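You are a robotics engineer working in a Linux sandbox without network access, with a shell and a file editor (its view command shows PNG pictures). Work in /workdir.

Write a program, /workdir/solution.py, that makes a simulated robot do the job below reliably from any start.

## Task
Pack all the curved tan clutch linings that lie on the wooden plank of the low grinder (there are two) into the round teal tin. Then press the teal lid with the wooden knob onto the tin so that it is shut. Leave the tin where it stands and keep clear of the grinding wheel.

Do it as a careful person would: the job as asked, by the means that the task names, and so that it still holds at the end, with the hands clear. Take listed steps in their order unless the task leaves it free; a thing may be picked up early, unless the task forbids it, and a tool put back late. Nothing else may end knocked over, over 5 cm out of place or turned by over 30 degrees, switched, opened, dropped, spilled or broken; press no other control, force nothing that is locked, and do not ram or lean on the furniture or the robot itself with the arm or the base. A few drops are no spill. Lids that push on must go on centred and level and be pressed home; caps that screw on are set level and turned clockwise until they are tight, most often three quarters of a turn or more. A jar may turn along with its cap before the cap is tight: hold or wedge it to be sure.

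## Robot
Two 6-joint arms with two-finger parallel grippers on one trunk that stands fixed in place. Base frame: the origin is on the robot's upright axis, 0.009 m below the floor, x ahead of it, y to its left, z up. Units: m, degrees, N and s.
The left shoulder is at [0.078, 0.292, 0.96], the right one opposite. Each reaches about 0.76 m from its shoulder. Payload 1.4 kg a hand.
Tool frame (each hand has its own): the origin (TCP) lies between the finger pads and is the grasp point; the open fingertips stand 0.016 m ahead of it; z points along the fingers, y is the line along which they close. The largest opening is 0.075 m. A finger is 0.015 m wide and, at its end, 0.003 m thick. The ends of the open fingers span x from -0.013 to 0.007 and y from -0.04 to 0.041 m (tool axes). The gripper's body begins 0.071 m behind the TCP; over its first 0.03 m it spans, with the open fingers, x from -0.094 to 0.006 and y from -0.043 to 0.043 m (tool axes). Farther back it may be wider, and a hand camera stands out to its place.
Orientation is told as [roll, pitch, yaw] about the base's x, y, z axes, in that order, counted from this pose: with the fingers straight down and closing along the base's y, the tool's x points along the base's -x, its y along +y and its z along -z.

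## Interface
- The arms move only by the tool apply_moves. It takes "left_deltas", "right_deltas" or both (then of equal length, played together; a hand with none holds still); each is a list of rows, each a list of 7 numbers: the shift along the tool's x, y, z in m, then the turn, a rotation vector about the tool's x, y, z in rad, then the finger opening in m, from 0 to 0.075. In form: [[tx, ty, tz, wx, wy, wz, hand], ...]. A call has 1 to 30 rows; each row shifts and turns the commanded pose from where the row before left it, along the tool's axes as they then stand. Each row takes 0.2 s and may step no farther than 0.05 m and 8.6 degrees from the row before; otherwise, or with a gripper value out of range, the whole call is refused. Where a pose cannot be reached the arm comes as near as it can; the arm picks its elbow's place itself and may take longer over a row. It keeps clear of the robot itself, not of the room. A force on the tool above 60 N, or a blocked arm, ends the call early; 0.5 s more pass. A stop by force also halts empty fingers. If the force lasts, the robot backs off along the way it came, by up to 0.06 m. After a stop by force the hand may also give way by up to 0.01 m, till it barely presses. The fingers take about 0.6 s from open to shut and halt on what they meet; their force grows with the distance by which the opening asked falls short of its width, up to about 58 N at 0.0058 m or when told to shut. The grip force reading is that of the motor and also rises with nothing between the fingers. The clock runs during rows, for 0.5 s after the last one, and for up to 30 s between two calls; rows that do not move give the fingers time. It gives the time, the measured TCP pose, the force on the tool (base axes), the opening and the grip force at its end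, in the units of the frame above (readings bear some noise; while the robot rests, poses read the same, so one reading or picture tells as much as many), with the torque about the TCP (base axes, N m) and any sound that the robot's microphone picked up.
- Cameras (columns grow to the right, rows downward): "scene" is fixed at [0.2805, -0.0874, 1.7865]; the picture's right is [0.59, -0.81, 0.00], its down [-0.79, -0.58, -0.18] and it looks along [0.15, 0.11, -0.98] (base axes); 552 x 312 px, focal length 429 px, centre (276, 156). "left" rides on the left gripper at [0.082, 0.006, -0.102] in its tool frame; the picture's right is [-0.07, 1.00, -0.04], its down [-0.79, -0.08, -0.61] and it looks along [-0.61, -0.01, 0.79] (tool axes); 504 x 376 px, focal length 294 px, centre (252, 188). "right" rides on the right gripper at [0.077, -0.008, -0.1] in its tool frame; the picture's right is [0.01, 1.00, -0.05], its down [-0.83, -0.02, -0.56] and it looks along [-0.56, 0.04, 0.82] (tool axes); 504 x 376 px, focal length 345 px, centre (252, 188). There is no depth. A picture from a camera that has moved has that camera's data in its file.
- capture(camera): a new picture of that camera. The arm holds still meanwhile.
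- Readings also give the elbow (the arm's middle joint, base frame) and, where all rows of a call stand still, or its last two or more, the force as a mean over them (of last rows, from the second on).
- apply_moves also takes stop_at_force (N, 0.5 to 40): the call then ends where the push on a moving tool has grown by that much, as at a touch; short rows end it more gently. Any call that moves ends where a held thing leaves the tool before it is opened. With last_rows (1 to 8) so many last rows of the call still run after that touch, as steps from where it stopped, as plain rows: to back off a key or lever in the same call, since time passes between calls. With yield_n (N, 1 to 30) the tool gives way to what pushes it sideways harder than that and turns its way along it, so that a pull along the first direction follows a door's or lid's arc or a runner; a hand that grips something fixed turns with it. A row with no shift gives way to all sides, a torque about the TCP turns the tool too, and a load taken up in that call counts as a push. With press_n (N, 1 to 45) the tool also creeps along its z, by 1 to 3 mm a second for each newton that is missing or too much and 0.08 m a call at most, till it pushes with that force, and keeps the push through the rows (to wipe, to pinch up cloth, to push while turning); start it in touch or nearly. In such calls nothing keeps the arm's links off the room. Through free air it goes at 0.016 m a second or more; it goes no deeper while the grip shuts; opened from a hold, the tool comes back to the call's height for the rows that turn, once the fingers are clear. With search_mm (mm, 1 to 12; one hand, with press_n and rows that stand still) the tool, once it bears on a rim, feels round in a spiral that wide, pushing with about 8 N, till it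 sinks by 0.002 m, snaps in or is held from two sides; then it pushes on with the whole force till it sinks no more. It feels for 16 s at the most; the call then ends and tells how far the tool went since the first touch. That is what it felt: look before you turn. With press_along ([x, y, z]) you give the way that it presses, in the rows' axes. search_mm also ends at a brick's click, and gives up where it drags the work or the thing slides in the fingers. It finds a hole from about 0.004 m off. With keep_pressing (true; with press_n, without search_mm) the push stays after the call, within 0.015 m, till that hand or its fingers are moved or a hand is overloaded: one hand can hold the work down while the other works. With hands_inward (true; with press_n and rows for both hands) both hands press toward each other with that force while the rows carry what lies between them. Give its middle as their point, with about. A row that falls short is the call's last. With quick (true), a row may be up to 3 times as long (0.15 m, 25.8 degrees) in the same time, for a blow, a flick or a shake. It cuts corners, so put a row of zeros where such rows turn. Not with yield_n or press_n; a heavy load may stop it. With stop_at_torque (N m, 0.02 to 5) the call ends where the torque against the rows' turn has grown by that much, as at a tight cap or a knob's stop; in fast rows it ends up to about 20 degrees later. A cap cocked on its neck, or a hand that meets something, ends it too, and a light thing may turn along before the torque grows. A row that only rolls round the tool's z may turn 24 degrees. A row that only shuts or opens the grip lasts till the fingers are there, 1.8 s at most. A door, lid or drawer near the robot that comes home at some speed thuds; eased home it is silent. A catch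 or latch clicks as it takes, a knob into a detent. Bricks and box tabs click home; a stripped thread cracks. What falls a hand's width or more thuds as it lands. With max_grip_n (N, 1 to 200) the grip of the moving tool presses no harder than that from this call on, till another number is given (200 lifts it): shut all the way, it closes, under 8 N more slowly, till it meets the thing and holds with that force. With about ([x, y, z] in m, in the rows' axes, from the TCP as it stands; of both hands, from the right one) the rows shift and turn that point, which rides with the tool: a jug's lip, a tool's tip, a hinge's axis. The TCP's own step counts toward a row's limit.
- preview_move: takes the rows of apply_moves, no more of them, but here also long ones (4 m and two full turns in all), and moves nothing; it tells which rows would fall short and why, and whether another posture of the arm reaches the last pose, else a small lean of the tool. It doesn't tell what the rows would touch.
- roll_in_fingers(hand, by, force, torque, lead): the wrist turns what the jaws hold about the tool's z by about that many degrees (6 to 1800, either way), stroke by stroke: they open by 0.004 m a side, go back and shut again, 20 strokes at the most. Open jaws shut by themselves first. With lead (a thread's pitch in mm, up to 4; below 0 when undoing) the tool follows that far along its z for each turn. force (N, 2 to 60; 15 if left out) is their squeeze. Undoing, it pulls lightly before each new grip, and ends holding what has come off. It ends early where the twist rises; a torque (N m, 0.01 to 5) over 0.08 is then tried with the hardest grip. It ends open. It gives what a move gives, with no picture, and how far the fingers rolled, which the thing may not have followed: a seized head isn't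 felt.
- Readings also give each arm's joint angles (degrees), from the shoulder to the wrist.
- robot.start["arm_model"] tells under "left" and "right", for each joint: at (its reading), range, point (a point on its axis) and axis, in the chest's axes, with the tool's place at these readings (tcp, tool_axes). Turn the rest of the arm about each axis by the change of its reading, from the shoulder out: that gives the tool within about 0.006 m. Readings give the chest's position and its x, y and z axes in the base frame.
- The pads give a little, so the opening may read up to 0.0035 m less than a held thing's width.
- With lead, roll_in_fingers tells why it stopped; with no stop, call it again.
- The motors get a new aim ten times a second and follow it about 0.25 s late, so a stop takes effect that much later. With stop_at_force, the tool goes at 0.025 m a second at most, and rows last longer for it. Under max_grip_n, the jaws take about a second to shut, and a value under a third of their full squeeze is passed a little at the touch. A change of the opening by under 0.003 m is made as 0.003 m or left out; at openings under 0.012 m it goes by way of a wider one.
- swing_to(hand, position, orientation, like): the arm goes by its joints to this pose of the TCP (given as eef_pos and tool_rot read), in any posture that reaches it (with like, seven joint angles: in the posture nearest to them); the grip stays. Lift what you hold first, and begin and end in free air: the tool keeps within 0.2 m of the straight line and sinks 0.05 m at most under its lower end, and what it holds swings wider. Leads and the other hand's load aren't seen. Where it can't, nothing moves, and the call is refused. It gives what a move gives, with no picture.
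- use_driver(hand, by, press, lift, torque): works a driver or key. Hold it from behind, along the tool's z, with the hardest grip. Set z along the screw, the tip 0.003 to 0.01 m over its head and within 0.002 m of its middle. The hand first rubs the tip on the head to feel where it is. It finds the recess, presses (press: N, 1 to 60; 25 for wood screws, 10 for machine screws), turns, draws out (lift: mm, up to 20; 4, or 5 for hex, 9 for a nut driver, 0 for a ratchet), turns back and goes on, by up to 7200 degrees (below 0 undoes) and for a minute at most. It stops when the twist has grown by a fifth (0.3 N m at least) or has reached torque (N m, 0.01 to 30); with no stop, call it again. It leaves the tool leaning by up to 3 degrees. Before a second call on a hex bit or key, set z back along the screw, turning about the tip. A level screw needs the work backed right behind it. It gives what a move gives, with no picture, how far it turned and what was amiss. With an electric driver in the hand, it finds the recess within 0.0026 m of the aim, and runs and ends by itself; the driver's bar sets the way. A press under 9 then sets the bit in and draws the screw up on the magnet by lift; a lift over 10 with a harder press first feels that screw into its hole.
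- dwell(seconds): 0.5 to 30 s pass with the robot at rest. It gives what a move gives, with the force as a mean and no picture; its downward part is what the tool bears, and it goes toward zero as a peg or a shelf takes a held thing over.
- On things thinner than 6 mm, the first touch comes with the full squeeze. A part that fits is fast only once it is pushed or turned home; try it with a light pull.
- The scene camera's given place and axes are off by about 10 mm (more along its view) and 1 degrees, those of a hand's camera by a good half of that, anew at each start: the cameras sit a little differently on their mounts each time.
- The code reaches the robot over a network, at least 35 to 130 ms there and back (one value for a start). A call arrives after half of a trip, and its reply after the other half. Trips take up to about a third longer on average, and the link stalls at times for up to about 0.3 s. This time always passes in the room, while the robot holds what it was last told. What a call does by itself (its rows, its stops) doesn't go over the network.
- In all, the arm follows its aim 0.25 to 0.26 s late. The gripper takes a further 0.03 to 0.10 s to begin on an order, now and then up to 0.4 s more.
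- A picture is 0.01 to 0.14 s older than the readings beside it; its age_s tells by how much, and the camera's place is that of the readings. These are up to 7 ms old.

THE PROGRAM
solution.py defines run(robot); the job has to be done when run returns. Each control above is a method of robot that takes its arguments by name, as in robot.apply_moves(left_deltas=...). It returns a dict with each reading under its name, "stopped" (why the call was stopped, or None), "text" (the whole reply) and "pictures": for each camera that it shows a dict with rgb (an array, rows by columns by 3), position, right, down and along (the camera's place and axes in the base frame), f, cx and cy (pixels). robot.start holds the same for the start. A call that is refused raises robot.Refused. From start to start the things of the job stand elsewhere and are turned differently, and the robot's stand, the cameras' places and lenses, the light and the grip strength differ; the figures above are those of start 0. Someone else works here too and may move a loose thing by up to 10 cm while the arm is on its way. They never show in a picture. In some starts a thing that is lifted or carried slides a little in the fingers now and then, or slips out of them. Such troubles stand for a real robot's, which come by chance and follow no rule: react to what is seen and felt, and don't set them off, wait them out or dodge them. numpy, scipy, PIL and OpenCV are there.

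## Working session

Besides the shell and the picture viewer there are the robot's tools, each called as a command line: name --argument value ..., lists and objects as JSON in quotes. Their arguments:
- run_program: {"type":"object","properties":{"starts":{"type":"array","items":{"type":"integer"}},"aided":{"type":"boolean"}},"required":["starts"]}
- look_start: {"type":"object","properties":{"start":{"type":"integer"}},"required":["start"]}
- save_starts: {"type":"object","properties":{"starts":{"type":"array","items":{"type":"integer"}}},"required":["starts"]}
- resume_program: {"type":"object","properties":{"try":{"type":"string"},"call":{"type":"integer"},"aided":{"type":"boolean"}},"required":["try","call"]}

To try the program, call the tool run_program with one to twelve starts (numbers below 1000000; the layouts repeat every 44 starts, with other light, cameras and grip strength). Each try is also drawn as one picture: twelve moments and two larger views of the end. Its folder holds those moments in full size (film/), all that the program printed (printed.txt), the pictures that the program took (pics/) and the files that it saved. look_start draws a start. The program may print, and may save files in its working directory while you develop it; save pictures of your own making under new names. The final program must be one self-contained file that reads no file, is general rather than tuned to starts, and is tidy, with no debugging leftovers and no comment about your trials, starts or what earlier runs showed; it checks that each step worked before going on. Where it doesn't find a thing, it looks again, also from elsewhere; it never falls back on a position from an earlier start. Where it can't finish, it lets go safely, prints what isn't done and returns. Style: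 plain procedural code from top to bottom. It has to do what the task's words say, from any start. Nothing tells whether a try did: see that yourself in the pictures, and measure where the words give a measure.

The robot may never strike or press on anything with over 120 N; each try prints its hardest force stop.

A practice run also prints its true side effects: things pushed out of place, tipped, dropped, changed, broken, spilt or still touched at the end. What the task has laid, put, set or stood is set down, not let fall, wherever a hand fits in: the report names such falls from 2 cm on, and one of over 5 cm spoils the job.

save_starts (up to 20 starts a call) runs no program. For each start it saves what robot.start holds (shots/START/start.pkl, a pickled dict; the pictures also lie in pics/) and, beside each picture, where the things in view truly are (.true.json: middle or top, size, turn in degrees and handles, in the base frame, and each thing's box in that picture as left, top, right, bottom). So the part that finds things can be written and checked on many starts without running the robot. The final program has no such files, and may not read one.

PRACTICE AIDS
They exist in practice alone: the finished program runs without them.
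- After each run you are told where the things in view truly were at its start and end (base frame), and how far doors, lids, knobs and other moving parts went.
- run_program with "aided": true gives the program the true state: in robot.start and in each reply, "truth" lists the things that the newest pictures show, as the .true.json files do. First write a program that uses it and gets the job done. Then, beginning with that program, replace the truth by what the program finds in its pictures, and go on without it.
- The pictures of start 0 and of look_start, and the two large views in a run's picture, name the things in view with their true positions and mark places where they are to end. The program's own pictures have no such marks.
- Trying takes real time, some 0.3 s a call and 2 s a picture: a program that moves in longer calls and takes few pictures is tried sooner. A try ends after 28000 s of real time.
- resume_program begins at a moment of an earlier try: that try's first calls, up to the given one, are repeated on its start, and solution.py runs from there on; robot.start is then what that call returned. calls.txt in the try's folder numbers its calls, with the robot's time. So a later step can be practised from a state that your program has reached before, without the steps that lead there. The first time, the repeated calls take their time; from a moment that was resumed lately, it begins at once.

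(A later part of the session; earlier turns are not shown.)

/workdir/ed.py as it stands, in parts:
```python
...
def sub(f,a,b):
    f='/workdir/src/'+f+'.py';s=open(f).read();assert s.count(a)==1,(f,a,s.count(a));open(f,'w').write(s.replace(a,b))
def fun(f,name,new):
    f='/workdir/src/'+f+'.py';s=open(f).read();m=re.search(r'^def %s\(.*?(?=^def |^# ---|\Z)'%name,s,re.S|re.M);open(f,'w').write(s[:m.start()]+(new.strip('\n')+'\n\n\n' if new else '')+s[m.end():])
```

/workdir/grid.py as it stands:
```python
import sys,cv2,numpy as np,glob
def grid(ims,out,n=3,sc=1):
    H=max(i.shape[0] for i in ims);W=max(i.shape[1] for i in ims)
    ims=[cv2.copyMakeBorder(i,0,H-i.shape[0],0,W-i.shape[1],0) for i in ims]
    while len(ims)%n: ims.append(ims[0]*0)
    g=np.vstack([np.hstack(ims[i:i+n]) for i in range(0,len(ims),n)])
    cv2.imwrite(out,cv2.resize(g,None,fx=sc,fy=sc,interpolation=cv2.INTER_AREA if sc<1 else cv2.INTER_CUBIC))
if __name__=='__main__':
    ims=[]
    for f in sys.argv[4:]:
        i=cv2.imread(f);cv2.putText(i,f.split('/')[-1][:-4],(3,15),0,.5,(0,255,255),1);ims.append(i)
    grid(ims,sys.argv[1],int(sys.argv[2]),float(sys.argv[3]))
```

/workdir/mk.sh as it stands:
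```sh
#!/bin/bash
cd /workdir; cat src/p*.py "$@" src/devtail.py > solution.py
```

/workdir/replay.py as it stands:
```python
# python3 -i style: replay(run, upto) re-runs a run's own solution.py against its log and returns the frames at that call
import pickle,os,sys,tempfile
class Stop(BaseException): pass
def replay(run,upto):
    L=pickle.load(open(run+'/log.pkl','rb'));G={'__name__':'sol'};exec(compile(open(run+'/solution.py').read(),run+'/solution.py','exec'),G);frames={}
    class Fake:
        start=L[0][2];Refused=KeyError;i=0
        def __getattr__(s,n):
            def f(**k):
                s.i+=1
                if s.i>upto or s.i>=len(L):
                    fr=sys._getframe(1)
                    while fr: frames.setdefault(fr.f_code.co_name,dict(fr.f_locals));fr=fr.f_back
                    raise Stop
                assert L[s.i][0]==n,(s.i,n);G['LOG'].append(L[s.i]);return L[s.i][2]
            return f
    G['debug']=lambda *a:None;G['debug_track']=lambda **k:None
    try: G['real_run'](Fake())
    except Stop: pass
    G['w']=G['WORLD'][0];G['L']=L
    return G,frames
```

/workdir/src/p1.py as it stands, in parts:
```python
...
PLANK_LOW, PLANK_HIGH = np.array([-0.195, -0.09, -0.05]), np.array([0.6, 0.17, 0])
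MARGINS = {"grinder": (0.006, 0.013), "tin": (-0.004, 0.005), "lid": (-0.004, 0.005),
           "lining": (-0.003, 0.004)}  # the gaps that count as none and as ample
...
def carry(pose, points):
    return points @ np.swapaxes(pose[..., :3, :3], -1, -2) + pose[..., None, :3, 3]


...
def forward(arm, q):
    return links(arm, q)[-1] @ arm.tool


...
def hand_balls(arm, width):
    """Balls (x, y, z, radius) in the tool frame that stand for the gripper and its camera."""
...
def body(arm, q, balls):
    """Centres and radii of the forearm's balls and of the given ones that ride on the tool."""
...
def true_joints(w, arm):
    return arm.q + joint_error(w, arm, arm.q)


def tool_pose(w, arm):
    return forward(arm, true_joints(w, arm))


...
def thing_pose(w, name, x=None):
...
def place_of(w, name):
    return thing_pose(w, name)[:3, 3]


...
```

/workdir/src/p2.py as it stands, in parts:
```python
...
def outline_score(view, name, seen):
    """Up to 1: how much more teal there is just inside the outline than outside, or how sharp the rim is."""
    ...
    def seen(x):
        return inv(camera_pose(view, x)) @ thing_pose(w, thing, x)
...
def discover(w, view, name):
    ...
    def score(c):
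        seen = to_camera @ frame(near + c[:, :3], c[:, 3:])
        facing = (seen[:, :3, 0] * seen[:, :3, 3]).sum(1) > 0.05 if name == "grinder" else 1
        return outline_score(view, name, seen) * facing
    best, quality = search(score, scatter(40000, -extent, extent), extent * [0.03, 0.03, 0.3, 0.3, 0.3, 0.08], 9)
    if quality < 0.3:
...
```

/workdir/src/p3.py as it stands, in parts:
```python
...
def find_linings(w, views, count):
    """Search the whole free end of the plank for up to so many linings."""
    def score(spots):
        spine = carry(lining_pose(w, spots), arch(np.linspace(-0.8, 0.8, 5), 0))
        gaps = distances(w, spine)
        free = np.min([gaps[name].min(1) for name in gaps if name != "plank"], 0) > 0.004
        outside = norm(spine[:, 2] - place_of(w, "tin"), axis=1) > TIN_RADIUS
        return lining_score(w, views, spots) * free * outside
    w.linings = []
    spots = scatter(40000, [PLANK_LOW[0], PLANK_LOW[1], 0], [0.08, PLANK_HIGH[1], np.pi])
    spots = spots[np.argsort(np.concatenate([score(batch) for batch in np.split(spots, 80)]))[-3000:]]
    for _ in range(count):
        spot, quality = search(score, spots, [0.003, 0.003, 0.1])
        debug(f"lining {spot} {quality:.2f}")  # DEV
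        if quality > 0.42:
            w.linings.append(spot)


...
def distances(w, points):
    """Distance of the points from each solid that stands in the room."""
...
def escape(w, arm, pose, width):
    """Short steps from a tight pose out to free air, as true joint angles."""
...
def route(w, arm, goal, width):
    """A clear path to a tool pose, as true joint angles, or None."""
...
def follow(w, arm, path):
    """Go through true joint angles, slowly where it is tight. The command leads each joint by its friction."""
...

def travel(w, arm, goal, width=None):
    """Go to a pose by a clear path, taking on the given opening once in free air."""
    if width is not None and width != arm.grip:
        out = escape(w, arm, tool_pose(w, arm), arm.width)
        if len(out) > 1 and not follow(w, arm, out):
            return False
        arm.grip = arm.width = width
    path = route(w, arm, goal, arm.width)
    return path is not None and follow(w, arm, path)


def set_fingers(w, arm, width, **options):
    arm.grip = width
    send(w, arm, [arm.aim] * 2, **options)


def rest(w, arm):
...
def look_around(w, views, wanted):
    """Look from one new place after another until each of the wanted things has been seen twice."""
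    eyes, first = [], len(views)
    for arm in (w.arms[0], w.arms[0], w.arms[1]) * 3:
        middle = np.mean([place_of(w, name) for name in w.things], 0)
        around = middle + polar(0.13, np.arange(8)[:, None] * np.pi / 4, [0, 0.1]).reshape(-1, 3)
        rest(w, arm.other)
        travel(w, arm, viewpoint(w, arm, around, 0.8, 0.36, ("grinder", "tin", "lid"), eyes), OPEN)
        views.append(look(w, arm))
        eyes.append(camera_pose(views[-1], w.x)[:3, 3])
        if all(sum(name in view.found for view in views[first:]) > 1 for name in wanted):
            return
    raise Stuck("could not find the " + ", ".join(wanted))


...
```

View /tmp/g.png

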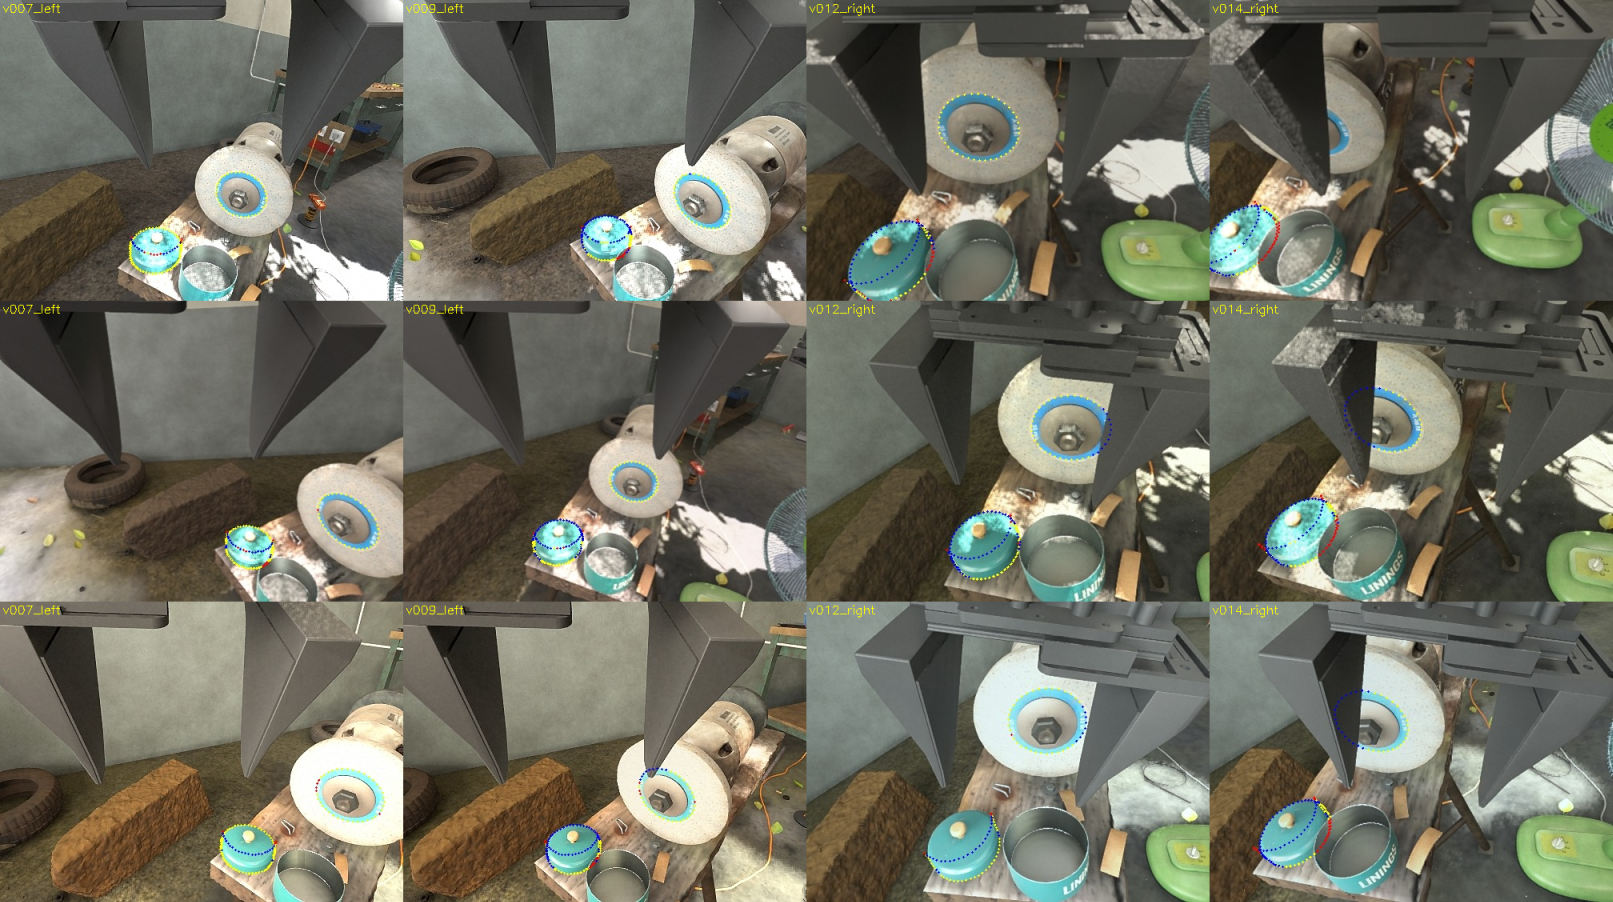

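```bash
cd /workdir && for s in 63 64 77 69; do echo == $s; grep -n "PUSH" runs/025_start$s/dbg.txt | cut -c1-200; done; cat t33.py; awk '/PUSH/{c=22} c>0{print; c--}' runs/025_start63/dbg.txt | cut -c1-210 | head -50
```

```text
== 63
52:[38 t=72] PUSH right [-0.0229 -0.064   0.6145] [ 1.1967  0.9782 -0.5008  0.004   0.0254 -0.0117 -0.0567  0.      1.1904  0.0638 -0.0028  0.    ] 0.75
== 64
50:[35 t=70] PUSH right [-0.0742 -0.0625  2.2536] [-0.6287  0.8246 -0.6518  0.0167 -0.0208 -0.0253  0.0543  0.      0.3111 -0.1917  0.0015  0.    ] 0.65
71:[48 t=105] PUSH right [-0.0647 -0.0396  1.0066] [-0.0351  1.2049  0.1274 -0.0336  0.009   0.0416 -0.0146  0.      0.9289 -0.0498 -0.0008  0.    ] 0.77
== 77
52:[39 t=76] PUSH right [-0.0351 -0.0743  3.3354] [-1.42    0.9968 -0.4532  0.0316 -0.0162 -0.0228  0.0349  3.1416  0.89    0.1384  0.0092  0.    ] 0.72
== 69
66:[47 t=114] PUSH right [-0.0637  0.0422  1.817 ] [-0.6578  0.6488 -0.5307  0.0176 -0.0182 -0.0486  0.0592  0.      0.2803 -0.1195  0.001   0.    ] -2.35
109:[70 t=195] PUSH right [-0.0426  0.0515  2.4199] [-0.9199  0.6692 -0.3722  0.024  -0.0146 -0.0048  0.0225  0.      0.2761 -0.1527 -0.0055  0.    ] -2.20
147:[96 t=277] PUSH right [-0.0722  0.0288  1.8514] [-0.9049  0.5695 -0.5101  0.0138 -0.0305 -0.0332  0.064   0.      0.1804 -0.1423  0.0088  0.    ] -0.86
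186:[121 t=357] PUSH right [-0.0961 -0.0076  1.7849] [-0.8768  1.0471 -0.5193 -0.0151 -0.0228  0.0161  0.0421  0.      0.9784 -0.1414 -0.0019  0.    ] 0.76
import sys,numpy as np
from replay import replay
for c in map(int,sys.argv[3:]):
    G,F=replay('runs/'+sys.argv[1],c);globals().update({k:v for k,v in G.items() if k[0]!='_'})
    arm=w.arms[sys.argv[2]=='right'];q=true_joints(w,arm);balls=hand_balls(arm,arm.width);C,r=body(arm,q,balls)
    Gi=inv(thing_pose(w,'grinder'))
    print(c,L[c][0],'err',np.degrees(q-arm.q).round(1))
    for k,v in distances(w,C).items():
        i=np.argmin(v-r);print('  ',k,round((v-r)[i]*1000,1),'ball',i,(carry(inv(forward(arm,q)),C[i])[0]*1000).round(),r[i],(carry(Gi,C[i])[0]*1000).round())
[38 t=72] PUSH right [-0.0229 -0.064   0.6145] [ 1.1967  0.9782 -0.5008  0.004   0.0254 -0.0117 -0.0567  0.      1.1904  0.0638 -0.0028  0.    ] 0.75
[38 t=72] route 1 1 enough 2.0 got 2.5 ends 5.2 2.5
[40 t=92] look right ['grinder', 'lid', 'tin'] hand shift [ 0.5 -4.  -0.7] grinder:0.47/30/0.19 tin:0.48/49/0.39 lid:0.64/33/0.51
[40 t=92] close look 0.48 of 0.56
[40 t=92] refined [-0.0421 -0.024   0.3164]
[40 t=92] route 2 3 enough 2.0 got 2.5 ends 2.3 1.9
[42 t=94] look right ['grinder', 'lid', 'tin'] hand shift [-1.6  1.9 -0.1] grinder:0.50/28/0.17 tin:0.40/41/0.34 lid:0.30/30/0.94
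[42 t=94] close look 0.40 of 0.48
[42 t=94] refined [-0.042  -0.0236  0.3139]
[42 t=94]   glide [  1.4  -3.3 -13.9] 0.5
[43 t=95]   glide [1.  0.4 0.6] 0.3
[45 t=97] peek
[45 t=97] look right ['tin'] hand shift [-0.6 -0.8 -0.7] tin:0.64/38/0.37
[47 t=100] route 7 1 enough 2.0 got 2.0 ends -1.5 3.2
[47 t=100] WHEEL -5 at 0/10
[49 t=105] look right ['lid', 'tin'] hand shift [-0.8  1.8 -0.4] tin:0.60/62/0.24 lid:0.69/54/0.18 rim:0.95/31/0.59
[49 t=105] route 1 1 enough 2.0 got 3.2 ends 3.2 4.8
[51 t=109] look right ['grinder', 'lid', 'tin'] hand shift [-1.1  1.3  0. ] grinder:0.64/40/0.21 tin:0.67/64/0.21 lid:1.00/30/0.21 rim:0.89/36/0.40
[51 t=109] lining [-0.0353 -0.0698  0.3814] 0.73
[51 t=109] pinch [-0.0353 -0.0698  0.3814] right 0.046 [-0.0179  1.0071  0.0003 -0.0003 -0.    ] 1.20
[51 t=109] route 1 1 enough 2.0 got 2.5 ends 4.7 2.9
[53 t=116] look right ['tin'] hand shift [ 1.5 -4.5 -1.3] tin:0.48/25/0.24
```

```bash
cd /workdir && cat t35.py; cat t11.py; cat ed.py; cat replay.py; cat snap.py
```

```text
from t11 import *
import solution as S
from solution import *
S.debug=lambda t,*a:print('   ',t,end='')
def f(s): return f"({s[0]*1000:4.0f},{s[1]*1000:4.0f},{(np.degrees(s[2])+90)%180-90:4.0f})"
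for s in map(int,sys.argv[1:]):
  w=world(s);w.linings=w.linings[1:]
  for k in range(3):
    spot=w.linings[0];t=time.time();p=best_push(w,Record(spot=spot,arm=w.arms[1]));a=p.arm;g=p.grasp;t=time.time()-t
    P=push_poses(w,spot,g);C,rad=body(a,inverse(a,P)[0],hand_balls(a,0));D={k[:3]:int((v-rad).min()*1000) for k,v in distances(w,C).items()}
    w.linings=[p.outcome];q=best_pinch(w,w.linings).quality
    print(f" s{s:2d} {f(spot)}->{f(p.outcome)} Q{p.quality:5.2f} then {q:5.2f} {a.hand[0]} ang{np.degrees(g[:3]).round()} at{(g[3:7]*1000).round()} wheel{D['gri']:3d} tin{D['tin']:3d} {t:.0f}s")
    if q>.4 or p.quality<-9: break
from dev import *
def world(s):
    d,th=load(s);T=truth(th);w=Record(x=np.zeros(0),cov=np.zeros((0,0)),things={},arms=[read_arm(d,h) for h in['left','right']],linings=[])
    for n in['lid','tin','grinder']: w.things[n]=Record(slot=add_unknowns(w,np.zeros((6,len(w.x))),T[n],0),holder=None)
    for a,b in zip(w.arms,w.arms[::-1]): a.other=b;a.doubt=0;a.q=inverse(a,pin(downward(0,0),[0,0,0],a.point[0]+[.28,0,-.03]))[0]
    G=inv(thing_pose(w,'grinder'))
    w.linings=sorted([np.r_[carry(G,q[:3])[0,:2],(q[3]-T['grinder'][5]+np.pi/2)%np.pi-np.pi/2] for q in T['lin']],key=lambda s:s[0])
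    return w
if __name__=='__main__':
  for s in STARTS[int(sys.argv[1])::2]:
    w=world(s);row='';t=time.time()
    for spot in w.linings:
        r=[(*plan_pinch(w,a,spot,wd),a,wd) for a in w.arms for wd in(.036,.046,.058)];g,q,a,wd=max(r,key=lambda r:r[1])
        C,rad=body(a,inverse(a,pinch_pose(w,spot,g,wd))[0],hand_balls(a,wd));D={k[:3]:int((v-rad).min()*1000) for k,v in distances(w,C).items()}
        row+=f" | ({spot[0]*1000:4.0f},{spot[1]*1000:4.0f},{np.degrees(spot[2]):4.0f}) {a.hand[0]} {wd} q={q:5.2f} psi{(np.degrees(g[0])+90)%180-90:4.0f} th{np.degrees(g[1]):4.0f} ro{np.degrees(g[2]):4.0f} s{g[3]*1000:3.0f} w{D['gri']:3d} t{D['tin']:3d} l{D['lin']:2d}"
    print(f'{s:2d}',row,round(time.time()-t))
import re
def sub(f,a,b):
    f='/workdir/src/'+f+'.py';s=open(f).read();assert s.count(a)==1,(f,a,s.count(a));open(f,'w').write(s.replace(a,b))
def fun(f,name,new):
    f='/workdir/src/'+f+'.py';s=open(f).read();m=re.search(r'^def %s\(.*?(?=^def |^# ---|\Z)'%name,s,re.S|re.M);open(f,'w').write(s[:m.start()]+(new.strip('\n')+'\n\n\n' if new else '')+s[m.end():])
# python3 -i style: replay(run, upto) re-runs a run's own solution.py against its log and returns the frames at that call
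import pickle,os,sys,tempfile
class Stop(BaseException): pass
def replay(run,upto):
    L=pickle.load(open(run+'/log.pkl','rb'));G={'__name__':'sol'};exec(compile(open(run+'/solution.py').read(),run+'/solution.py','exec'),G);frames={}
    class Fake:
        start=L[0][2];Refused=KeyError;i=0
        def __getattr__(s,n):
            def f(**k):
                s.i+=1
                if s.i>upto or s.i>=len(L):
                    fr=sys._getframe(1)
                    while fr: frames.setdefault(fr.f_code.co_name,dict(fr.f_locals));fr=fr.f_back
                    raise Stop
                assert L[s.i][0]==n,(s.i,n);G['LOG'].append(L[s.i]);return L[s.i][2]
            return f
    G['debug']=lambda *a:None;G['debug_track']=lambda **k:None
    try: G['real_run'](Fake())
    except Stop: pass
    G['w']=G['WORLD'][0];G['L']=L
    return G,frames
# snapshots of the state before each look of a run -> snaps/RUN.pkl
import pickle,os,sys,copy,numpy as np
class Stop(BaseException): pass
def snap(run):
    L=pickle.load(open(run+'/log.pkl','rb'));G={'__name__':'sol'};exec(compile(open(run+'/solution.py').read(),run+'/solution.py','exec'),G);S={}
    class Fake:
        start=L[0][2];Refused=KeyError;i=0
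        def __getattr__(s,n):
            def f(**k):
                s.i+=1
                if s.i>=len(L) or L[s.i][0]!=n: raise Stop
                if n=='capture' and sys._getframe(2).f_code.co_name=='look':
                    w=G['WORLD'][0];w.robot=None;S[s.i]=(pickle.dumps(w),k['camera'],L[s.i][2]['pictures'][k['camera']]);w.robot=s
                G['LOG'].append(L[s.i]);return L[s.i][2]
            return f
    G['debug']=lambda *a:None;G['debug_track']=lambda **k:None
    try: G['real_run'](Fake())
    except Stop: pass
    os.makedirs('snaps',exist_ok=True);pickle.dump(S,open('snaps/'+os.path.basename(run)+'.pkl','wb'));print(run,len(S))
for r in sys.argv[1:]: snap(r)
```

```bash
cd /workdir && export OMP_NUM_THREADS=1; cat > t36.py <<'E'
import sys,numpy as np
from replay import replay
np.set_printoptions(precision=1,suppress=True,linewidth=200)
for c in map(int,sys.argv[2:]):
    G,F=replay('runs/'+sys.argv[1],c);globals().update({k:v for k,v in G.items() if k[0]!='_'})
    np.set_printoptions(precision=1,suppress=True,linewidth=200)
    arm=w.arms[1];q=true_joints(w,arm);balls=hand_balls(arm,arm.width);C,r=body(arm,q,balls)
    Gi=inv(thing_pose(w,'grinder'))
    print(c,L[c][0],'width',arm.width,'tcp',(Gi@forward(arm,q))[:3,3]*1000,'lead',np.degrees(arm.aim-arm.q),'F',L[c][2].get('right_wrist_force'))
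    for k,v in distances(w,C).items():
        i=np.argmin(v-r);print('  ',k,round((v-r)[i]*1000,1),'ball',i,(carry(inv(forward(arm,q)),C[i])[0]*1000).round(),r[i],(carry(Gi,C[i])[0]*1000).round())
    if 'push_lining' in F and 'poses' in F['push_lining']:
        P=F['push_lining']['poses'];print('  plan',((Gi@P)[:,:3,3]*1000).tolist())
E
python3 t36.py 025_start63 44 46 47 | cut -c1-330; sed -n 44,50p runs/025_start63/calls.txt | cut -c1-200; python3 grid.py /tmp/g.png 4 0.8 runs/025_start63/v0{38,40,42,45}_right.jpg runs/025_start64/v0{35,37,39,42,46,48,50,52}_right.jpg
```

```text
44 apply_moves width 0.0 tcp [-41.9 -59.9  23.6] lead [ 0.2 -0.4  0.   0.9  0.5  0.1] F [1.1, 0.6, -3.5]
   grinder 26.3 ball 9 [-8. -2. 15.] 0.001 [-38. -43.  23.]
   plank 10.7 ball 12 [ 5.  2. 15.] 0.001 [-37. -50.  12.]
   lid 131.7 ball 10 [-8.  2. 15.] 0.001 [-42. -43.  21.]
   tin 41.1 ball 100 [-52.  16. -34.] 0.001 [-85. -58.  71.]
   lining 4.5 ball 19 [ 5. -3.  9.] 0.001 [-35. -55.  17.]
  plan [[-48.16325064044042, -5.24927333325903, 31.16462654330099], [-48.16325064044042, -5.24927333325903, 19.164626543300976], [-44.99061911571467, -34.04820071572057, 19.164626543300976], [-41.81798759098898, -62.847128098182104, 19.164626543300976], [-42.76977704840673, -54.207449883443616, 31.16462654330099]]
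46 apply_moves width 0.0 tcp [-42.6 -56.7  27.7] lead [ 0.7 -1.7  0.2  1.6  0.8  0.7] F [-0.1, -1.0, -2.5]
   grinder 25.1 ball 194 [-23. -35. -78.] 0.009 [ -45. -108.  100.]
   plank 14.7 ball 12 [ 5.  2. 15.] 0.001 [-38. -47.  16.]
   lid 128.7 ball 10 [-8.  2. 15.] 0.001 [-42. -40.  25.]
   tin 39.9 ball 88 [-44.  14. -29.] 0.001 [-80. -54.  68.]
   lining 9.4 ball 19 [ 5. -3.  9.] 0.001 [-35. -52.  21.]
47 apply_moves width 0.075 tcp [-45.9 -56.4  28.4] lead [  1.4 -48.8  11.6  66.2  -5.6 -20.8] F [1.7, -0.9, -5.9]
   grinder -4.8 ball 9 [ -8. -40.  15.] 0.001 [ -9. -42.  46.]
   plank -2.8 ball 12 [ 5. 40. 15.] 0.001 [-74. -45.  -2.]
   lid 114.8 ball 10 [-8. 40. 15.] 0.001 [-79. -38.   7.]
   tin 14.2 ball 100 [-52.  53. -35.] 0.001 [-122.  -51.   57.]
   lining 21.9 ball 15 [  5. -38.  15.] 0.001 [ -6. -49.  36.]
44 97.1 s apply_moves
45 97.2 s capture
46 98.4 s apply_moves
47 99.8 s apply_moves
48 104.8 s apply_moves
49 104.9 s capture
50 109.1 s apply_moves
```

```bash
cd /workdir && export OMP_NUM_THREADS=1; for s in 64 77 69; do echo == $s; grep -B2 "WHEEL -\|WHEEL [0-5] \|HEARD" runs/025_start$s/dbg.txt | cut -c1-150; done; ls runs/025_start64 | tr '\n' ' '
```

```text
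== 64
[42 t=94] look right ['grinder', 'tin'] hand shift [-0.6 -2.3 -0.3] grinder:0.56/32/0.13 tin:0.45/37/0.68
[44 t=97] route 8 1 enough 2.0 got 2.0 ends -1.0 3.5
[44 t=97] WHEEL 2 at 1/11
[45 t=102] HEARD thud
== 77
[46 t=103] look right ['grinder', 'tin'] hand shift [-0.2  1.1  0.1] grinder:0.63/27/0.19 tin:0.38/25/0.73
[48 t=106] route 7 1 enough 2.0 got 2.5 ends -1.1 5.7
[48 t=106] WHEEL -2 at 1/10
--
[89 t=183] look right ['lid', 'tin'] hand shift [0.1 0.2 0.1] tin:0.73/39/0.20 lid:0.72/45/0.40
[89 t=183]   fit [ 0.6 -0.6 -9.9] tilt [-0.2 -0.1]
[90 t=186] HEARD snap
== 69
[31 t=67]   glide [  6.5  -4.6 -15.7] 1.5
[32 t=68] BLOCKED [10.9 -0.  -5.7]
[33 t=71] HEARD thud
--
[56 t=150] WHEEL 7 at 0/8
[57 t=152] route 11 1 enough 2.0 got 2.4 ends -1.5 3.3
[57 t=152] WHEEL -4 at 0/14
--
[105 t=310] look right ['tin'] hand shift [ 2.  -1.2  0.1] tin:0.90/21/0.25
[107 t=313] route 11 1 enough 2.0 got 3.0 ends -1.2 4.2
[107 t=313] WHEEL -2 at 1/14
calls.txt dbg.txt film film.png log.pkl pics printed.txt solution.py v007_left.jpg v009_left.jpg v012_right.jpg v014_right.jpg v016_right.jpg v018_right.jpg v020_right.jpg v022_right.jpg v024_right.jpg v027_right.jpg v031_right.jpg v033_right.jpg v035_right.jpg v037_right.jpg v039_right.jpg v042_right.jpg v046_right.jpg v048_right.jpg v050_right.jpg v052_right.jpg v055_right.jpg v059_right.jpg v061_right.jpg v064_left.jpg v067_right.jpg v070_left.jpg world.pkl 
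```

View /tmp/g.png

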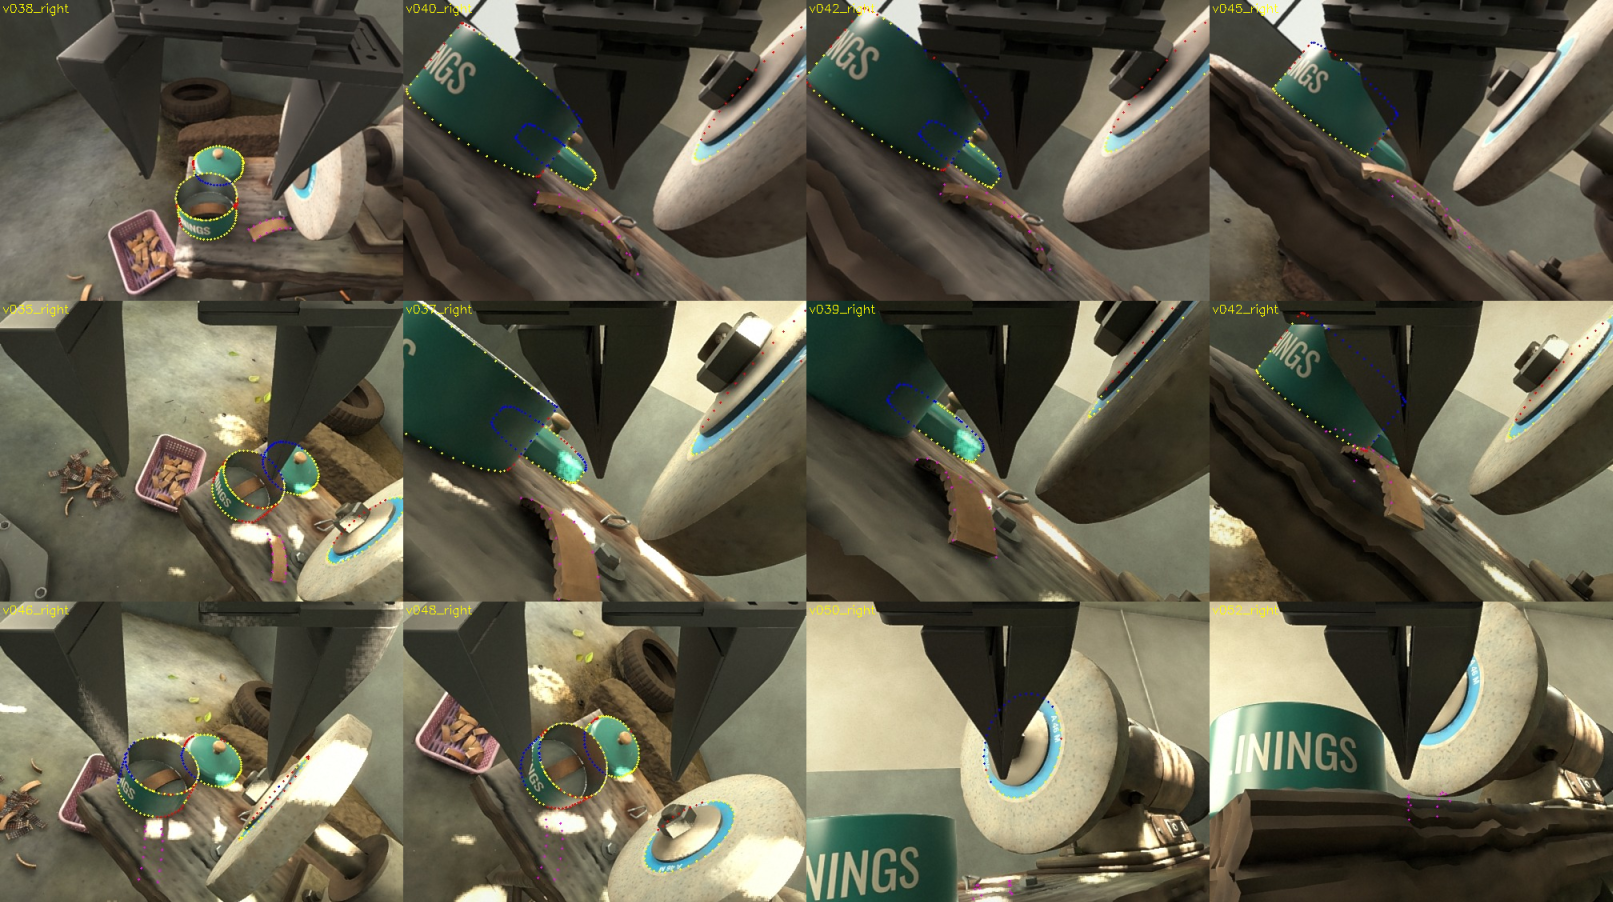

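```bash
cd /workdir && head -50 runs/025_start69/dbg.txt | cut -c1-170 | grep -v route; grep "] lining" runs/025_start64/dbg.txt; ls runs/025_start69 | head -22 | tr '\n' ' '
```

```text
[7 t=9] look left ['grinder', 'lid', 'tin'] hand shift [4.7 4.2 1.8] lid:0.93/66/0.15 tin:0.68/38/0.23 grinder:1.00/40/0.19
[9 t=12] look left ['grinder', 'lid', 'tin'] hand shift [-2.  -1.5 -0. ] grinder:1.00/40/0.15 tin:0.47/38/0.37 lid:0.71/28/0.18
[12 t=19] look right ['grinder', 'lid', 'tin'] hand shift [-0.7 -7.8 -1.2] grinder:0.97/40/0.18 tin:0.54/39/0.41 lid:0.89/23/0.10
[14 t=22] look right ['grinder', 'lid', 'tin'] hand shift [-1.   0.3 -1.3] grinder:1.00/20/0.20 tin:0.24/42/0.17 lid:0.55/29/0.21
[14 t=22] lining [-0.1275 -0.074   2.6905] 0.78
[14 t=22] lining [-0.0336  0.0602  2.0904] 0.71
[14 t=22] pinch [-0.1275 -0.074   2.6905] right 0.046 [ 0.     -0.0328 -0.0157  0.0001  0.    ] 1.30
[17 t=36] look right [] hand shift [0. 0. 0.]
[17 t=36] close look 0.89 of 1.00
[17 t=36] refined [-0.1277 -0.0741  2.7048]
[19 t=37] look right [] hand shift [0. 0. 0.]
[19 t=37] close look 0.86 of 1.00
[19 t=37] refined [-0.1268 -0.0741  2.705 ]
[19 t=37]   glide [  3.   -4.  -20.4] 0.5
[20 t=39] BLOCKED [  3.   -3.5 -20.2]
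[24 t=49] look right ['grinder', 'lid', 'tin'] hand shift [ 1.3 -0.2 -1.2] grinder:1.00/16/0.25 tin:0.49/43/0.35 lid:0.74/25/0.20
[26 t=52] look right ['grinder', 'lid', 'tin'] hand shift [-0.4 -0.2 -1. ] grinder:1.00/23/0.29 tin:0.22/41/0.23 lid:0.57/30/0.19
[26 t=52] lining [-0.0333  0.0599  2.0796] 0.69
[26 t=52] lining [-0.1277 -0.0741  2.6879] 0.75
[26 t=52] pinch [-0.1277 -0.0741  2.6879] right 0.046 [ 0.0011 -0.0306 -0.0154 -0.     -0.    ] 1.30
[29 t=65] look right [] hand shift [0. 0. 0.]
[29 t=65] close look 0.88 of 1.00
[29 t=65] refined [-0.1281 -0.0742  2.7001]
[31 t=67] look right [] hand shift [0. 0. 0.]
[31 t=67] close look 0.87 of 1.00
[31 t=67] refined [-0.1274 -0.0738  2.7085]
[31 t=67]   glide [  6.5  -4.6 -15.7] 1.5
[32 t=68] BLOCKED [10.9 -0.  -5.7]
[33 t=71] HEARD thud
[36 t=79] look right ['grinder', 'lid', 'tin'] hand shift [-1.2 -0.3 -0.7] grinder:1.00/40/0.19 tin:0.45/39/0.38 lid:0.80/23/0.20
[38 t=82] look right ['lid', 'tin'] hand shift [ 0.  -0.   0.1] tin:0.31/39/0.23 lid:0.55/29/0.20
[38 t=82] lining [-0.0336  0.06    2.0701] 0.69
[38 t=82] lining [ 0.0785 -0.0846  2.9786] 0.29
[14 t=26] lining [-0.1448 -0.0663  2.8925] 0.71
[14 t=26] lining [-0.0401 -0.0259  2.295 ] 0.63
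[35 t=70] lining [-0.0396 -0.0262  2.2907] 0.70
[48 t=105] lining [-0.0815 -0.0289  0.831 ] 0.42
[61 t=148] lining [-0.0856 -0.0297  0.765 ] 0.31
[64 t=158] lining [0.038  0.0808 2.9983] 0.33
[67 t=170] lining [-0.0837 -0.0277  0.7598] 0.38
[70 t=181] lining [-0.0845 -0.0273  0.782 ] 0.39
calls.txt dbg.txt film film.png log.pkl pics printed.txt solution.py v007_left.jpg v009_left.jpg v012_right.jpg v014_right.jpg v017_right.jpg v019_right.jpg v024_right.jpg v026_right.jpg v029_right.jpg v031_right.jpg v036_right.jpg v038_right.jpg v041_left.jpg v044_right.jpg 
```

```bash
cd /workdir && grep -c "look [a-z]* \[\]" runs/02[0-5]_*/dbg.txt | tr '\n' ' '; diff <(sed -n '/^def track/,/^def find_lid/p' src_old3/p2.py) <(sed -n '/^def track/,/^def find_lid/p' src/p2.py); grep -h "] lining" runs/02[0-5]_*/dbg.txt | awk '{print $NF}' | sort | uniq -c | tr '\n' ' '
```

```text
runs/020_start21/dbg.txt:0 runs/020_start7/dbg.txt:0 runs/021_start19/dbg.txt:6 runs/021_start20/dbg.txt:3 runs/021_start21/dbg.txt:3 runs/021_start31/dbg.txt:6 runs/021_start4/dbg.txt:3 runs/021_start7/dbg.txt:0 runs/022_start44/dbg.txt:3 runs/022_start45/dbg.txt:3 runs/022_start46/dbg.txt:2 runs/022_start49/dbg.txt:1 runs/022_start50/dbg.txt:3 runs/022_start52/dbg.txt:1 runs/022_start54/dbg.txt:2 runs/022_start55/dbg.txt:1 runs/022_start56/dbg.txt:3 runs/022_start57/dbg.txt:9 runs/022_start58/dbg.txt:2 runs/022_start75/dbg.txt:1 runs/025_start101/dbg.txt:3 runs/025_start53/dbg.txt:5 runs/025_start62/dbg.txt:12 runs/025_start63/dbg.txt:2 runs/025_start64/dbg.txt:2 runs/025_start66/dbg.txt:13 runs/025_start67/dbg.txt:10 runs/025_start69/dbg.txt:4 runs/025_start71/dbg.txt:3 runs/025_start77/dbg.txt:3 runs/025_start79/dbg.txt:1 runs/025_start83/dbg.txt:2 42c42
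<     if share < (0.48 if unsure else 0.33) or moved and together(w, x) and not together(w, w.x):
---
>     if share < (0.48 if unsure else 0.15 if together(w, w.x) else 0.3) or moved and together(w, x) and not together(w, w.x):
      2 0.25       2 0.26       1 0.28       2 0.29       3 0.31       2 0.32       2 0.33       4 0.34       4 0.35       3 0.36       1 0.37       1 0.38       1 0.39       1 0.42       1 0.51       1 0.56       2 0.57       2 0.58       2 0.60       2 0.61       5 0.62       1 0.63       1 0.64       1 0.65       4 0.66       3 0.67       3 0.68       4 0.69       6 0.70      10 0.71      10 0.72      13 0.73      17 0.74      14 0.75      10 0.76       9 0.77       7 0.78       5 0.79       1 0.80 
```

```bash
cd /workdir && for r in runs/022_* runs/025_start{53,71,79,101,83,63,77}; do echo -n "$r: "; grep -v "route\|glide" $r/dbg.txt | awk '/look [a-z]* \[\]/{if(p!~/peek/){f=1;id=$1;p=$0;next}} {if(f){printf "%s %s %s %s %s %s| ", id,$3,$4,$5,$6,$7; f=0} p=$0}'; echo; done
```

```text
runs/022_start44: [41 close look 0.00 of 0.00| 
runs/022_start45: [40 close look 0.07 of 0.17| 
runs/022_start46: [19 close look 0.15 of 0.16| 
runs/022_start49: 
runs/022_start50: [43 close look 0.05 of 0.02| 
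runs/022_start52: 
runs/022_start54: [44 close look 0.59 of 0.80| [46 close look 0.56 of 0.76| 
runs/022_start55: 
runs/022_start56: [38 close look 0.00 of 0.00| 
runs/022_start57: [46 close look 0.93 of 1.00| [61 close look 0.00 of 0.00| [77 close look 0.00 of 0.00| [94 close look 0.00 of 0.00| 
runs/022_start58: [19 close look 0.14 of 0.17| 
runs/022_start75: [59 knob width 0.0204  | 
runs/025_start53: [40 close look 0.00 of 0.00| [52 close look 0.48 of 0.56| 
runs/025_start71: [42 close look 0.00 of 0.00| 
runs/025_start79: 
runs/025_start101: [41 close look 0.10 of 0.17| 
runs/025_start83: 
runs/025_start63: 
runs/025_start77: [56 close look 0.35 of 0.37| 
```

```bash
cd /workdir && cp -r src src_old4 && cat > e1.py <<'E'
from ed import *
sub('p2','''        facing = (seen[:, :3, 0] * seen[:, :3, 3]).sum(1) > 0.05 if name == "grinder" else 1
        return outline_score(view, name, seen) * facing
''','''        possible = {"lid": True, "tin": norm(c[:, :2], axis=1) > 0.09,
                    "grinder": (seen[:, :3, 0] * seen[:, :3, 3]).sum(1) > 0.05}
        return outline_score(view, name, seen) * possible[name]
''')
fun('p3','travel','''
def travel(w, arm, goal, width=None):
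    """Go to a pose by a clear path. The fingers narrow once they are in free air, and widen only on arrival."""
    width = arm.grip if width is None else width
    if width < arm.grip:
        out = escape(w, arm, tool_pose(w, arm), arm.width)
        if len(out) > 1 and not follow(w, arm, out):
            return False
        arm.grip = arm.width = width
    path = route(w, arm, goal, arm.width)
    if path is None or not follow(w, arm, path):
        return False
    if width > arm.grip:
        set_fingers(w, arm, width)
    return True
''')
sub('p3','''        middle = np.mean([place_of(w, name) for name in w.things], 0)
''','''        middle = carry(thing_pose(w, "grinder"), PLANK_END)[0] if "grinder" in w.things else place_of(w, "lid")
''')
sub('p1','''MARGINS = {''','''PLANK_END = np.array([-0.11, 0.03, 0])  # middle of the plank's free part
MARGINS = {''')
sub('p3','if quality > 0.42:','if quality > 0.47:')
E
python3 e1.py && ./mk.sh
```

```text
(no output)
```

run_program --starts '[110,106,111,108,121,107,97,98]'

```text
start 110: the program ran to its end; ended at 280 s after 107 calls; force stops 0; side effects: none; picture: runs/026_start110/film.png
truly, at the start (base frame, m): clutch lining middle [0.552, -0.123, 0.555], turned 81.0 degrees; packing tin middle [0.536, -0.016, 0.573], turned -91.0 degrees; clutch lining middle [0.473, -0.064, 0.555], turned -76.0 degrees; low grinder wheel middle [0.687, -0.294, 0.673], turned to -0.0 degrees (shut 0.0, open 360.0); low grinder switch middle [0.643, -0.334, 0.585], turned to -12.0 degrees (shut -12.0, open 12.0); lid middle [0.646, 0.022, 0.57], turned -91.0 degrees; fan rotor middle [0.182, -0.488, 0.533], turned to 0.0 degrees (shut 0.0, open 360.0)
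truly, at the end (base frame, m): clutch lining middle [0.539, -0.019, 0.564], turned 61.0 degrees; packing tin middle [0.536, -0.016, 0.573], turned -91.0 degrees; clutch lining middle [0.545, -0.013, 0.559], turned -153.0 degrees; low grinder wheel middle [0.687, -0.294, 0.673], turned to -0.0 degrees (shut 0.0, open 360.0); low grinder switch middle [0.643, -0.334, 0.585], turned to -12.0 degrees (shut -12.0, open 12.0); fan rotor middle [0.182, -0.488, 0.533], turned to 0.0 degrees (shut 0.0, open 360.0)
truly, parts that move: low grinder wheel turns from 0 (shut) to 360 (open) degrees: -0 at the start, -0 to -0 on the way, -0 at the end; low grinder switch turns from -12 (shut) to 12 (open) degrees: -12 at the start, -12 to -12 on the way, -12 at the end; fan rotor turns from 0 (shut) to 360 (open) degrees: 0 at the start, 0 to 0 on the way, 0 at the end
Not done: a lining was not found. 1 of 2 linings are packed and the tin is not shut.

start 106: the program ran to its end; ended at 234 s after 111 calls; force stops 0; side effects: plank lining on the floor; picture: runs/026_start106/film.png
truly, at the start (base frame, m): clutch lining middle [0.541, -0.161, 0.55], turned -92.0 degrees; packing tin middle [0.545, -0.05, 0.569], turned -95.0 degrees; clutch lining middle [0.479, -0.085, 0.55], turned -75.0 degrees; low grinder wheel middle [0.677, -0.338, 0.669], turned to -0.0 degrees (shut 0.0, open 360.0); low grinder switch middle [0.63, -0.375, 0.581], turned to -12.0 degrees (shut -12.0, open 12.0); lid middle [0.657, -0.019, 0.566], turned -95.0 degrees
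truly, at the end (base frame, m): packing tin middle [0.547, -0.051, 0.569], turned -96.0 degrees; low grinder wheel middle [0.677, -0.338, 0.669], turned to -0.0 degrees (shut 0.0, open 360.0); low grinder switch middle [0.63, -0.375, 0.581], turned to -12.0 degrees (shut -12.0, open 12.0); lid middle [0.547, -0.051, 0.602], turned -96.0 degrees
truly, parts that move: low grinder wheel turns from 0 (shut) to 360 (open) degrees: -0 at the start, -0 to -0 on the way, -0 at the end; low grinder switch turns from -12 (shut) to 12 (open) degrees: -12 at the start, -12 to -12 on the way, -12 at the end; fan rotor turns from 0 (shut) to 360 (open) degrees: 0 at the start, 0 to 0 on the way, 0 at the end
Both linings are in the tin and its lid is pressed home.

start 111: the program ran to its end; ended at 208 s after 97 calls; force stops 0; side effects: none; picture: runs/026_start111/film.png
truly, at the start (base frame, m): clutch lining middle [0.503, -0.111, 0.557], turned -46.0 degrees; packing tin middle [0.49, -0.018, 0.576], turned -92.0 degrees; clutch lining middle [0.426, -0.071, 0.557], turned -82.0 degrees; low grinder wheel middle [0.638, -0.299, 0.676], turned to -0.0 degrees (shut 0.0, open 360.0); lid middle [0.601, 0.019, 0.573], turned -92.0 degrees; low grinder switch middle [0.592, -0.338, 0.588], turned to -12.0 degrees (shut -12.0, open 12.0)
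truly, at the end (base frame, m): packing tin middle [0.49, -0.018, 0.576], turned -92.0 degrees; low grinder wheel middle [0.638, -0.299, 0.676], turned to -0.0 degrees (shut 0.0, open 360.0); low grinder switch middle [0.592, -0.338, 0.588], turned to -12.0 degrees (shut -12.0, open 12.0); lid middle [0.49, -0.018, 0.609], turned -92.0 degrees
truly, parts that move: low grinder wheel turns from 0 (shut) to 360 (open) degrees: -0 at the start, -0 to -0 on the way, -0 at the end; low grinder switch turns from -12 (shut) to 12 (open) degrees: -12 at the start, -12 to -12 on the way, -12 at the end; fan rotor turns from 0 (shut) to 360 (open) degrees: 0 at the start, 0 to 0 on the way, 0 at the end
Both linings are in the tin and its lid is pressed home.

start 108: the program ran to its end; ended at 146 s after 58 calls; force stops 0; side effects: plank lining on the floor; picture: runs/026_start108/film.png
truly, at the start (base frame, m): clutch lining middle [0.576, -0.1, 0.564], turned 74.0 degrees; packing tin middle [0.553, 0.002, 0.583], turned -89.0 degrees; clutch lining middle [0.486, -0.033, 0.564], turned -72.0 degrees; low grinder wheel middle [0.716, -0.27, 0.683], turned to -0.0 degrees (shut 0.0, open 360.0); low grinder switch middle [0.672, -0.312, 0.595], turned to -12.0 degrees (shut -12.0, open 12.0)
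truly, at the end (base frame, m): clutch lining middle [0.146, -0.226, 0.014], turned -180.0 degrees; packing tin middle [0.553, 0.002, 0.583], turned -89.0 degrees; clutch lining middle [0.556, 0.012, 0.568], turned 8.0 degrees; fan rotor middle [0.218, -0.484, 0.543], turned to 0.0 degrees (shut 0.0, open 360.0); low grinder wheel middle [0.716, -0.27, 0.683], turned to -0.0 degrees (shut 0.0, open 360.0); low grinder switch middle [0.672, -0.312, 0.595], turned to -12.0 degrees (shut -12.0, open 12.0)
truly, parts that move: low grinder wheel turns from 0 (shut) to 360 (open) degrees: -0 at the start, -0 to -0 on the way, -0 at the end; low grinder switch turns from -12 (shut) to 12 (open) degrees: -12 at the start, -12 to -12 on the way, -12 at the end; fan rotor turns from 0 (shut) to 360 (open) degrees: 0 at the start, 0 to 0 on the way, 0 at the end
Not done: a lining was not found. 1 of 2 linings are packed and the tin is not shut.

start 121: the program ran to its end; ended at 209 s after 86 calls; force stops 0; side effects: none; picture: runs/026_start121/film.png
truly, at the start (base frame, m): clutch lining middle [0.523, -0.086, 0.55], turned 104.0 degrees; packing tin middle [0.509, 0.031, 0.569], turned -87.0 degrees; clutch lining middle [0.445, -0.007, 0.55], turned -69.0 degrees; low grinder wheel middle [0.68, -0.237, 0.669], turned to -0.0 degrees (shut 0.0, open 360.0); low grinder switch middle [0.638, -0.28, 0.581], turned to -12.0 degrees (shut -12.0, open 12.0); lid middle [0.617, 0.076, 0.565], turned -87.0 degrees
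truly, at the end (base frame, m): clutch lining middle [0.385, -0.436, 0.058], turned -54.0 degrees; packing tin middle [0.509, 0.031, 0.569], turned -87.0 degrees; clutch lining middle [0.51, 0.048, 0.554], turned 11.0 degrees; low grinder wheel middle [0.68, -0.237, 0.669], turned to -0.0 degrees (shut 0.0, open 360.0); low grinder switch middle [0.638, -0.28, 0.581], turned to -12.0 degrees (shut -12.0, open 12.0); fan rotor middle [0.189, -0.465, 0.529], turned to -0.0 degrees (shut 0.0, open 360.0)
truly, parts that move: low grinder wheel turns from 0 (shut) to 360 (open) degrees: -0 at the start, -0 to -0 on the way, -0 at the end; low grinder switch turns from -12 (shut) to 12 (open) degrees: -12 at the start, -12 to -12 on the way, -12 at the end; fan rotor turns from 0 (shut) to 360 (open) degrees: 0 at the start, 0 to 0 on the way, -0 at the end
Not done: a lining was not found. 1 of 2 linings are packed and the tin is not shut.

start 107: the program ran to its end; ended at 222 s after 103 calls; force stops 0; side effects: none; picture: runs/026_start107/film.png
truly, at the start (base frame, m): clutch lining middle [0.509, -0.06, 0.553], turned -40.0 degrees; packing tin middle [0.486, 0.039, 0.571], turned -89.0 degrees; clutch lining middle [0.418, 0.003, 0.553], turned -67.0 degrees; low grinder wheel middle [0.646, -0.235, 0.672], turned to -0.0 degrees (shut 0.0, open 360.0); low grinder switch middle [0.602, -0.277, 0.584], turned to -12.0 degrees (shut -12.0, open 12.0); lid middle [0.596, 0.08, 0.568], turned -89.0 degrees
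truly, at the end (base frame, m): packing tin middle [0.486, 0.038, 0.571], turned -90.0 degrees; low grinder wheel middle [0.646, -0.235, 0.672], turned to -0.0 degrees (shut 0.0, open 360.0); low grinder switch middle [0.602, -0.277, 0.584], turned to -12.0 degrees (shut -12.0, open 12.0); lid middle [0.486, 0.038, 0.604], turned -90.0 degrees; fan rotor middle [0.147, -0.444, 0.532], turned to 0.0 degrees (shut 0.0, open 360.0)
truly, parts that move: low grinder wheel turns from 0 (shut) to 360 (open) degrees: -0 at the start, -0 to -0 on the way, -0 at the end; low grinder switch turns from -12 (shut) to 12 (open) degrees: -12 at the start, -12 to -12 on the way, -12 at the end; fan rotor turns from 0 (shut) to 360 (open) degrees: 0 at the start, 0 to 0 on the way, 0 at the end
Both linings are in the tin and its lid is pressed home.

start 97: the program ran to its end; ended at 236 s after 120 calls; force stops 0; side effects: none; picture: runs/026_start97/film.png
truly, at the start (base frame, m): clutch lining middle [0.585, -0.033, 0.551], turned -87.0 degrees; packing tin middle [0.562, 0.062, 0.569], turned -88.0 degrees; clutch lining middle [0.504, 0.005, 0.551], turned -75.0 degrees; lid middle [0.67, 0.107, 0.566], turned -88.0 degrees; low grinder wheel middle [0.729, -0.207, 0.67], turned to -0.0 degrees (shut 0.0, open 360.0); low grinder switch middle [0.686, -0.25, 0.582], turned to -12.0 degrees (shut -12.0, open 12.0)
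truly, at the end (base frame, m): packing tin middle [0.56, 0.063, 0.569], turned -87.0 degrees; fan rotor middle [0.235, -0.429, 0.53], turned to 0.0 degrees (shut 0.0, open 360.0); lid middle [0.56, 0.063, 0.602], turned -88.0 degrees
truly, parts that move: low grinder wheel turns from 0 (shut) to 360 (open) degrees: -0 at the start, -0 to -0 on the way, -0 at the end; low grinder switch turns from -12 (shut) to 12 (open) degrees: -12 at the start, -12 to -12 on the way, -12 at the end; fan rotor turns from 0 (shut) to 360 (open) degrees: 0 at the start, 0 to 0 on the way, 0 at the end
Both linings are in the tin and its lid is pressed home.

start 98: the program ran to its end; ended at 154 s after 59 calls; force stops 0; side effects: plank lining on the floor; picture: runs/026_start98/film.png
truly, at the start (base frame, m): clutch lining middle [0.518, -0.16, 0.551], turned 89.0 degrees; packing tin middle [0.536, -0.047, 0.569], turned -97.0 degrees; clutch lining middle [0.472, -0.096, 0.551], turned -76.0 degrees; low grinder wheel middle [0.658, -0.339, 0.669], turned to -0.0 degrees (shut 0.0, open 360.0); low grinder switch middle [0.609, -0.375, 0.582], turned to -12.0 degrees (shut -12.0, open 12.0); lid middle [0.65, -0.02, 0.566], turned -97.0 degrees
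truly, at the end (base frame, m): packing tin middle [0.536, -0.047, 0.569], turned -97.0 degrees; clutch lining middle [0.536, -0.045, 0.555], turned -151.0 degrees; low grinder wheel middle [0.658, -0.339, 0.669], turned to -0.0 degrees (shut 0.0, open 360.0); low grinder switch middle [0.609, -0.375, 0.582], turned to -12.0 degrees (shut -12.0, open 12.0)
truly, parts that move: low grinder wheel turns from 0 (shut) to 360 (open) degrees: -0 at the start, -0 to -0 on the way, -0 at the end; low grinder switch turns from -12 (shut) to 12 (open) degrees: -12 at the start, -12 to -12 on the way, -12 at the end
Not done: a lining was not found. 1 of 2 linings are packed and the tin is not shut.
```

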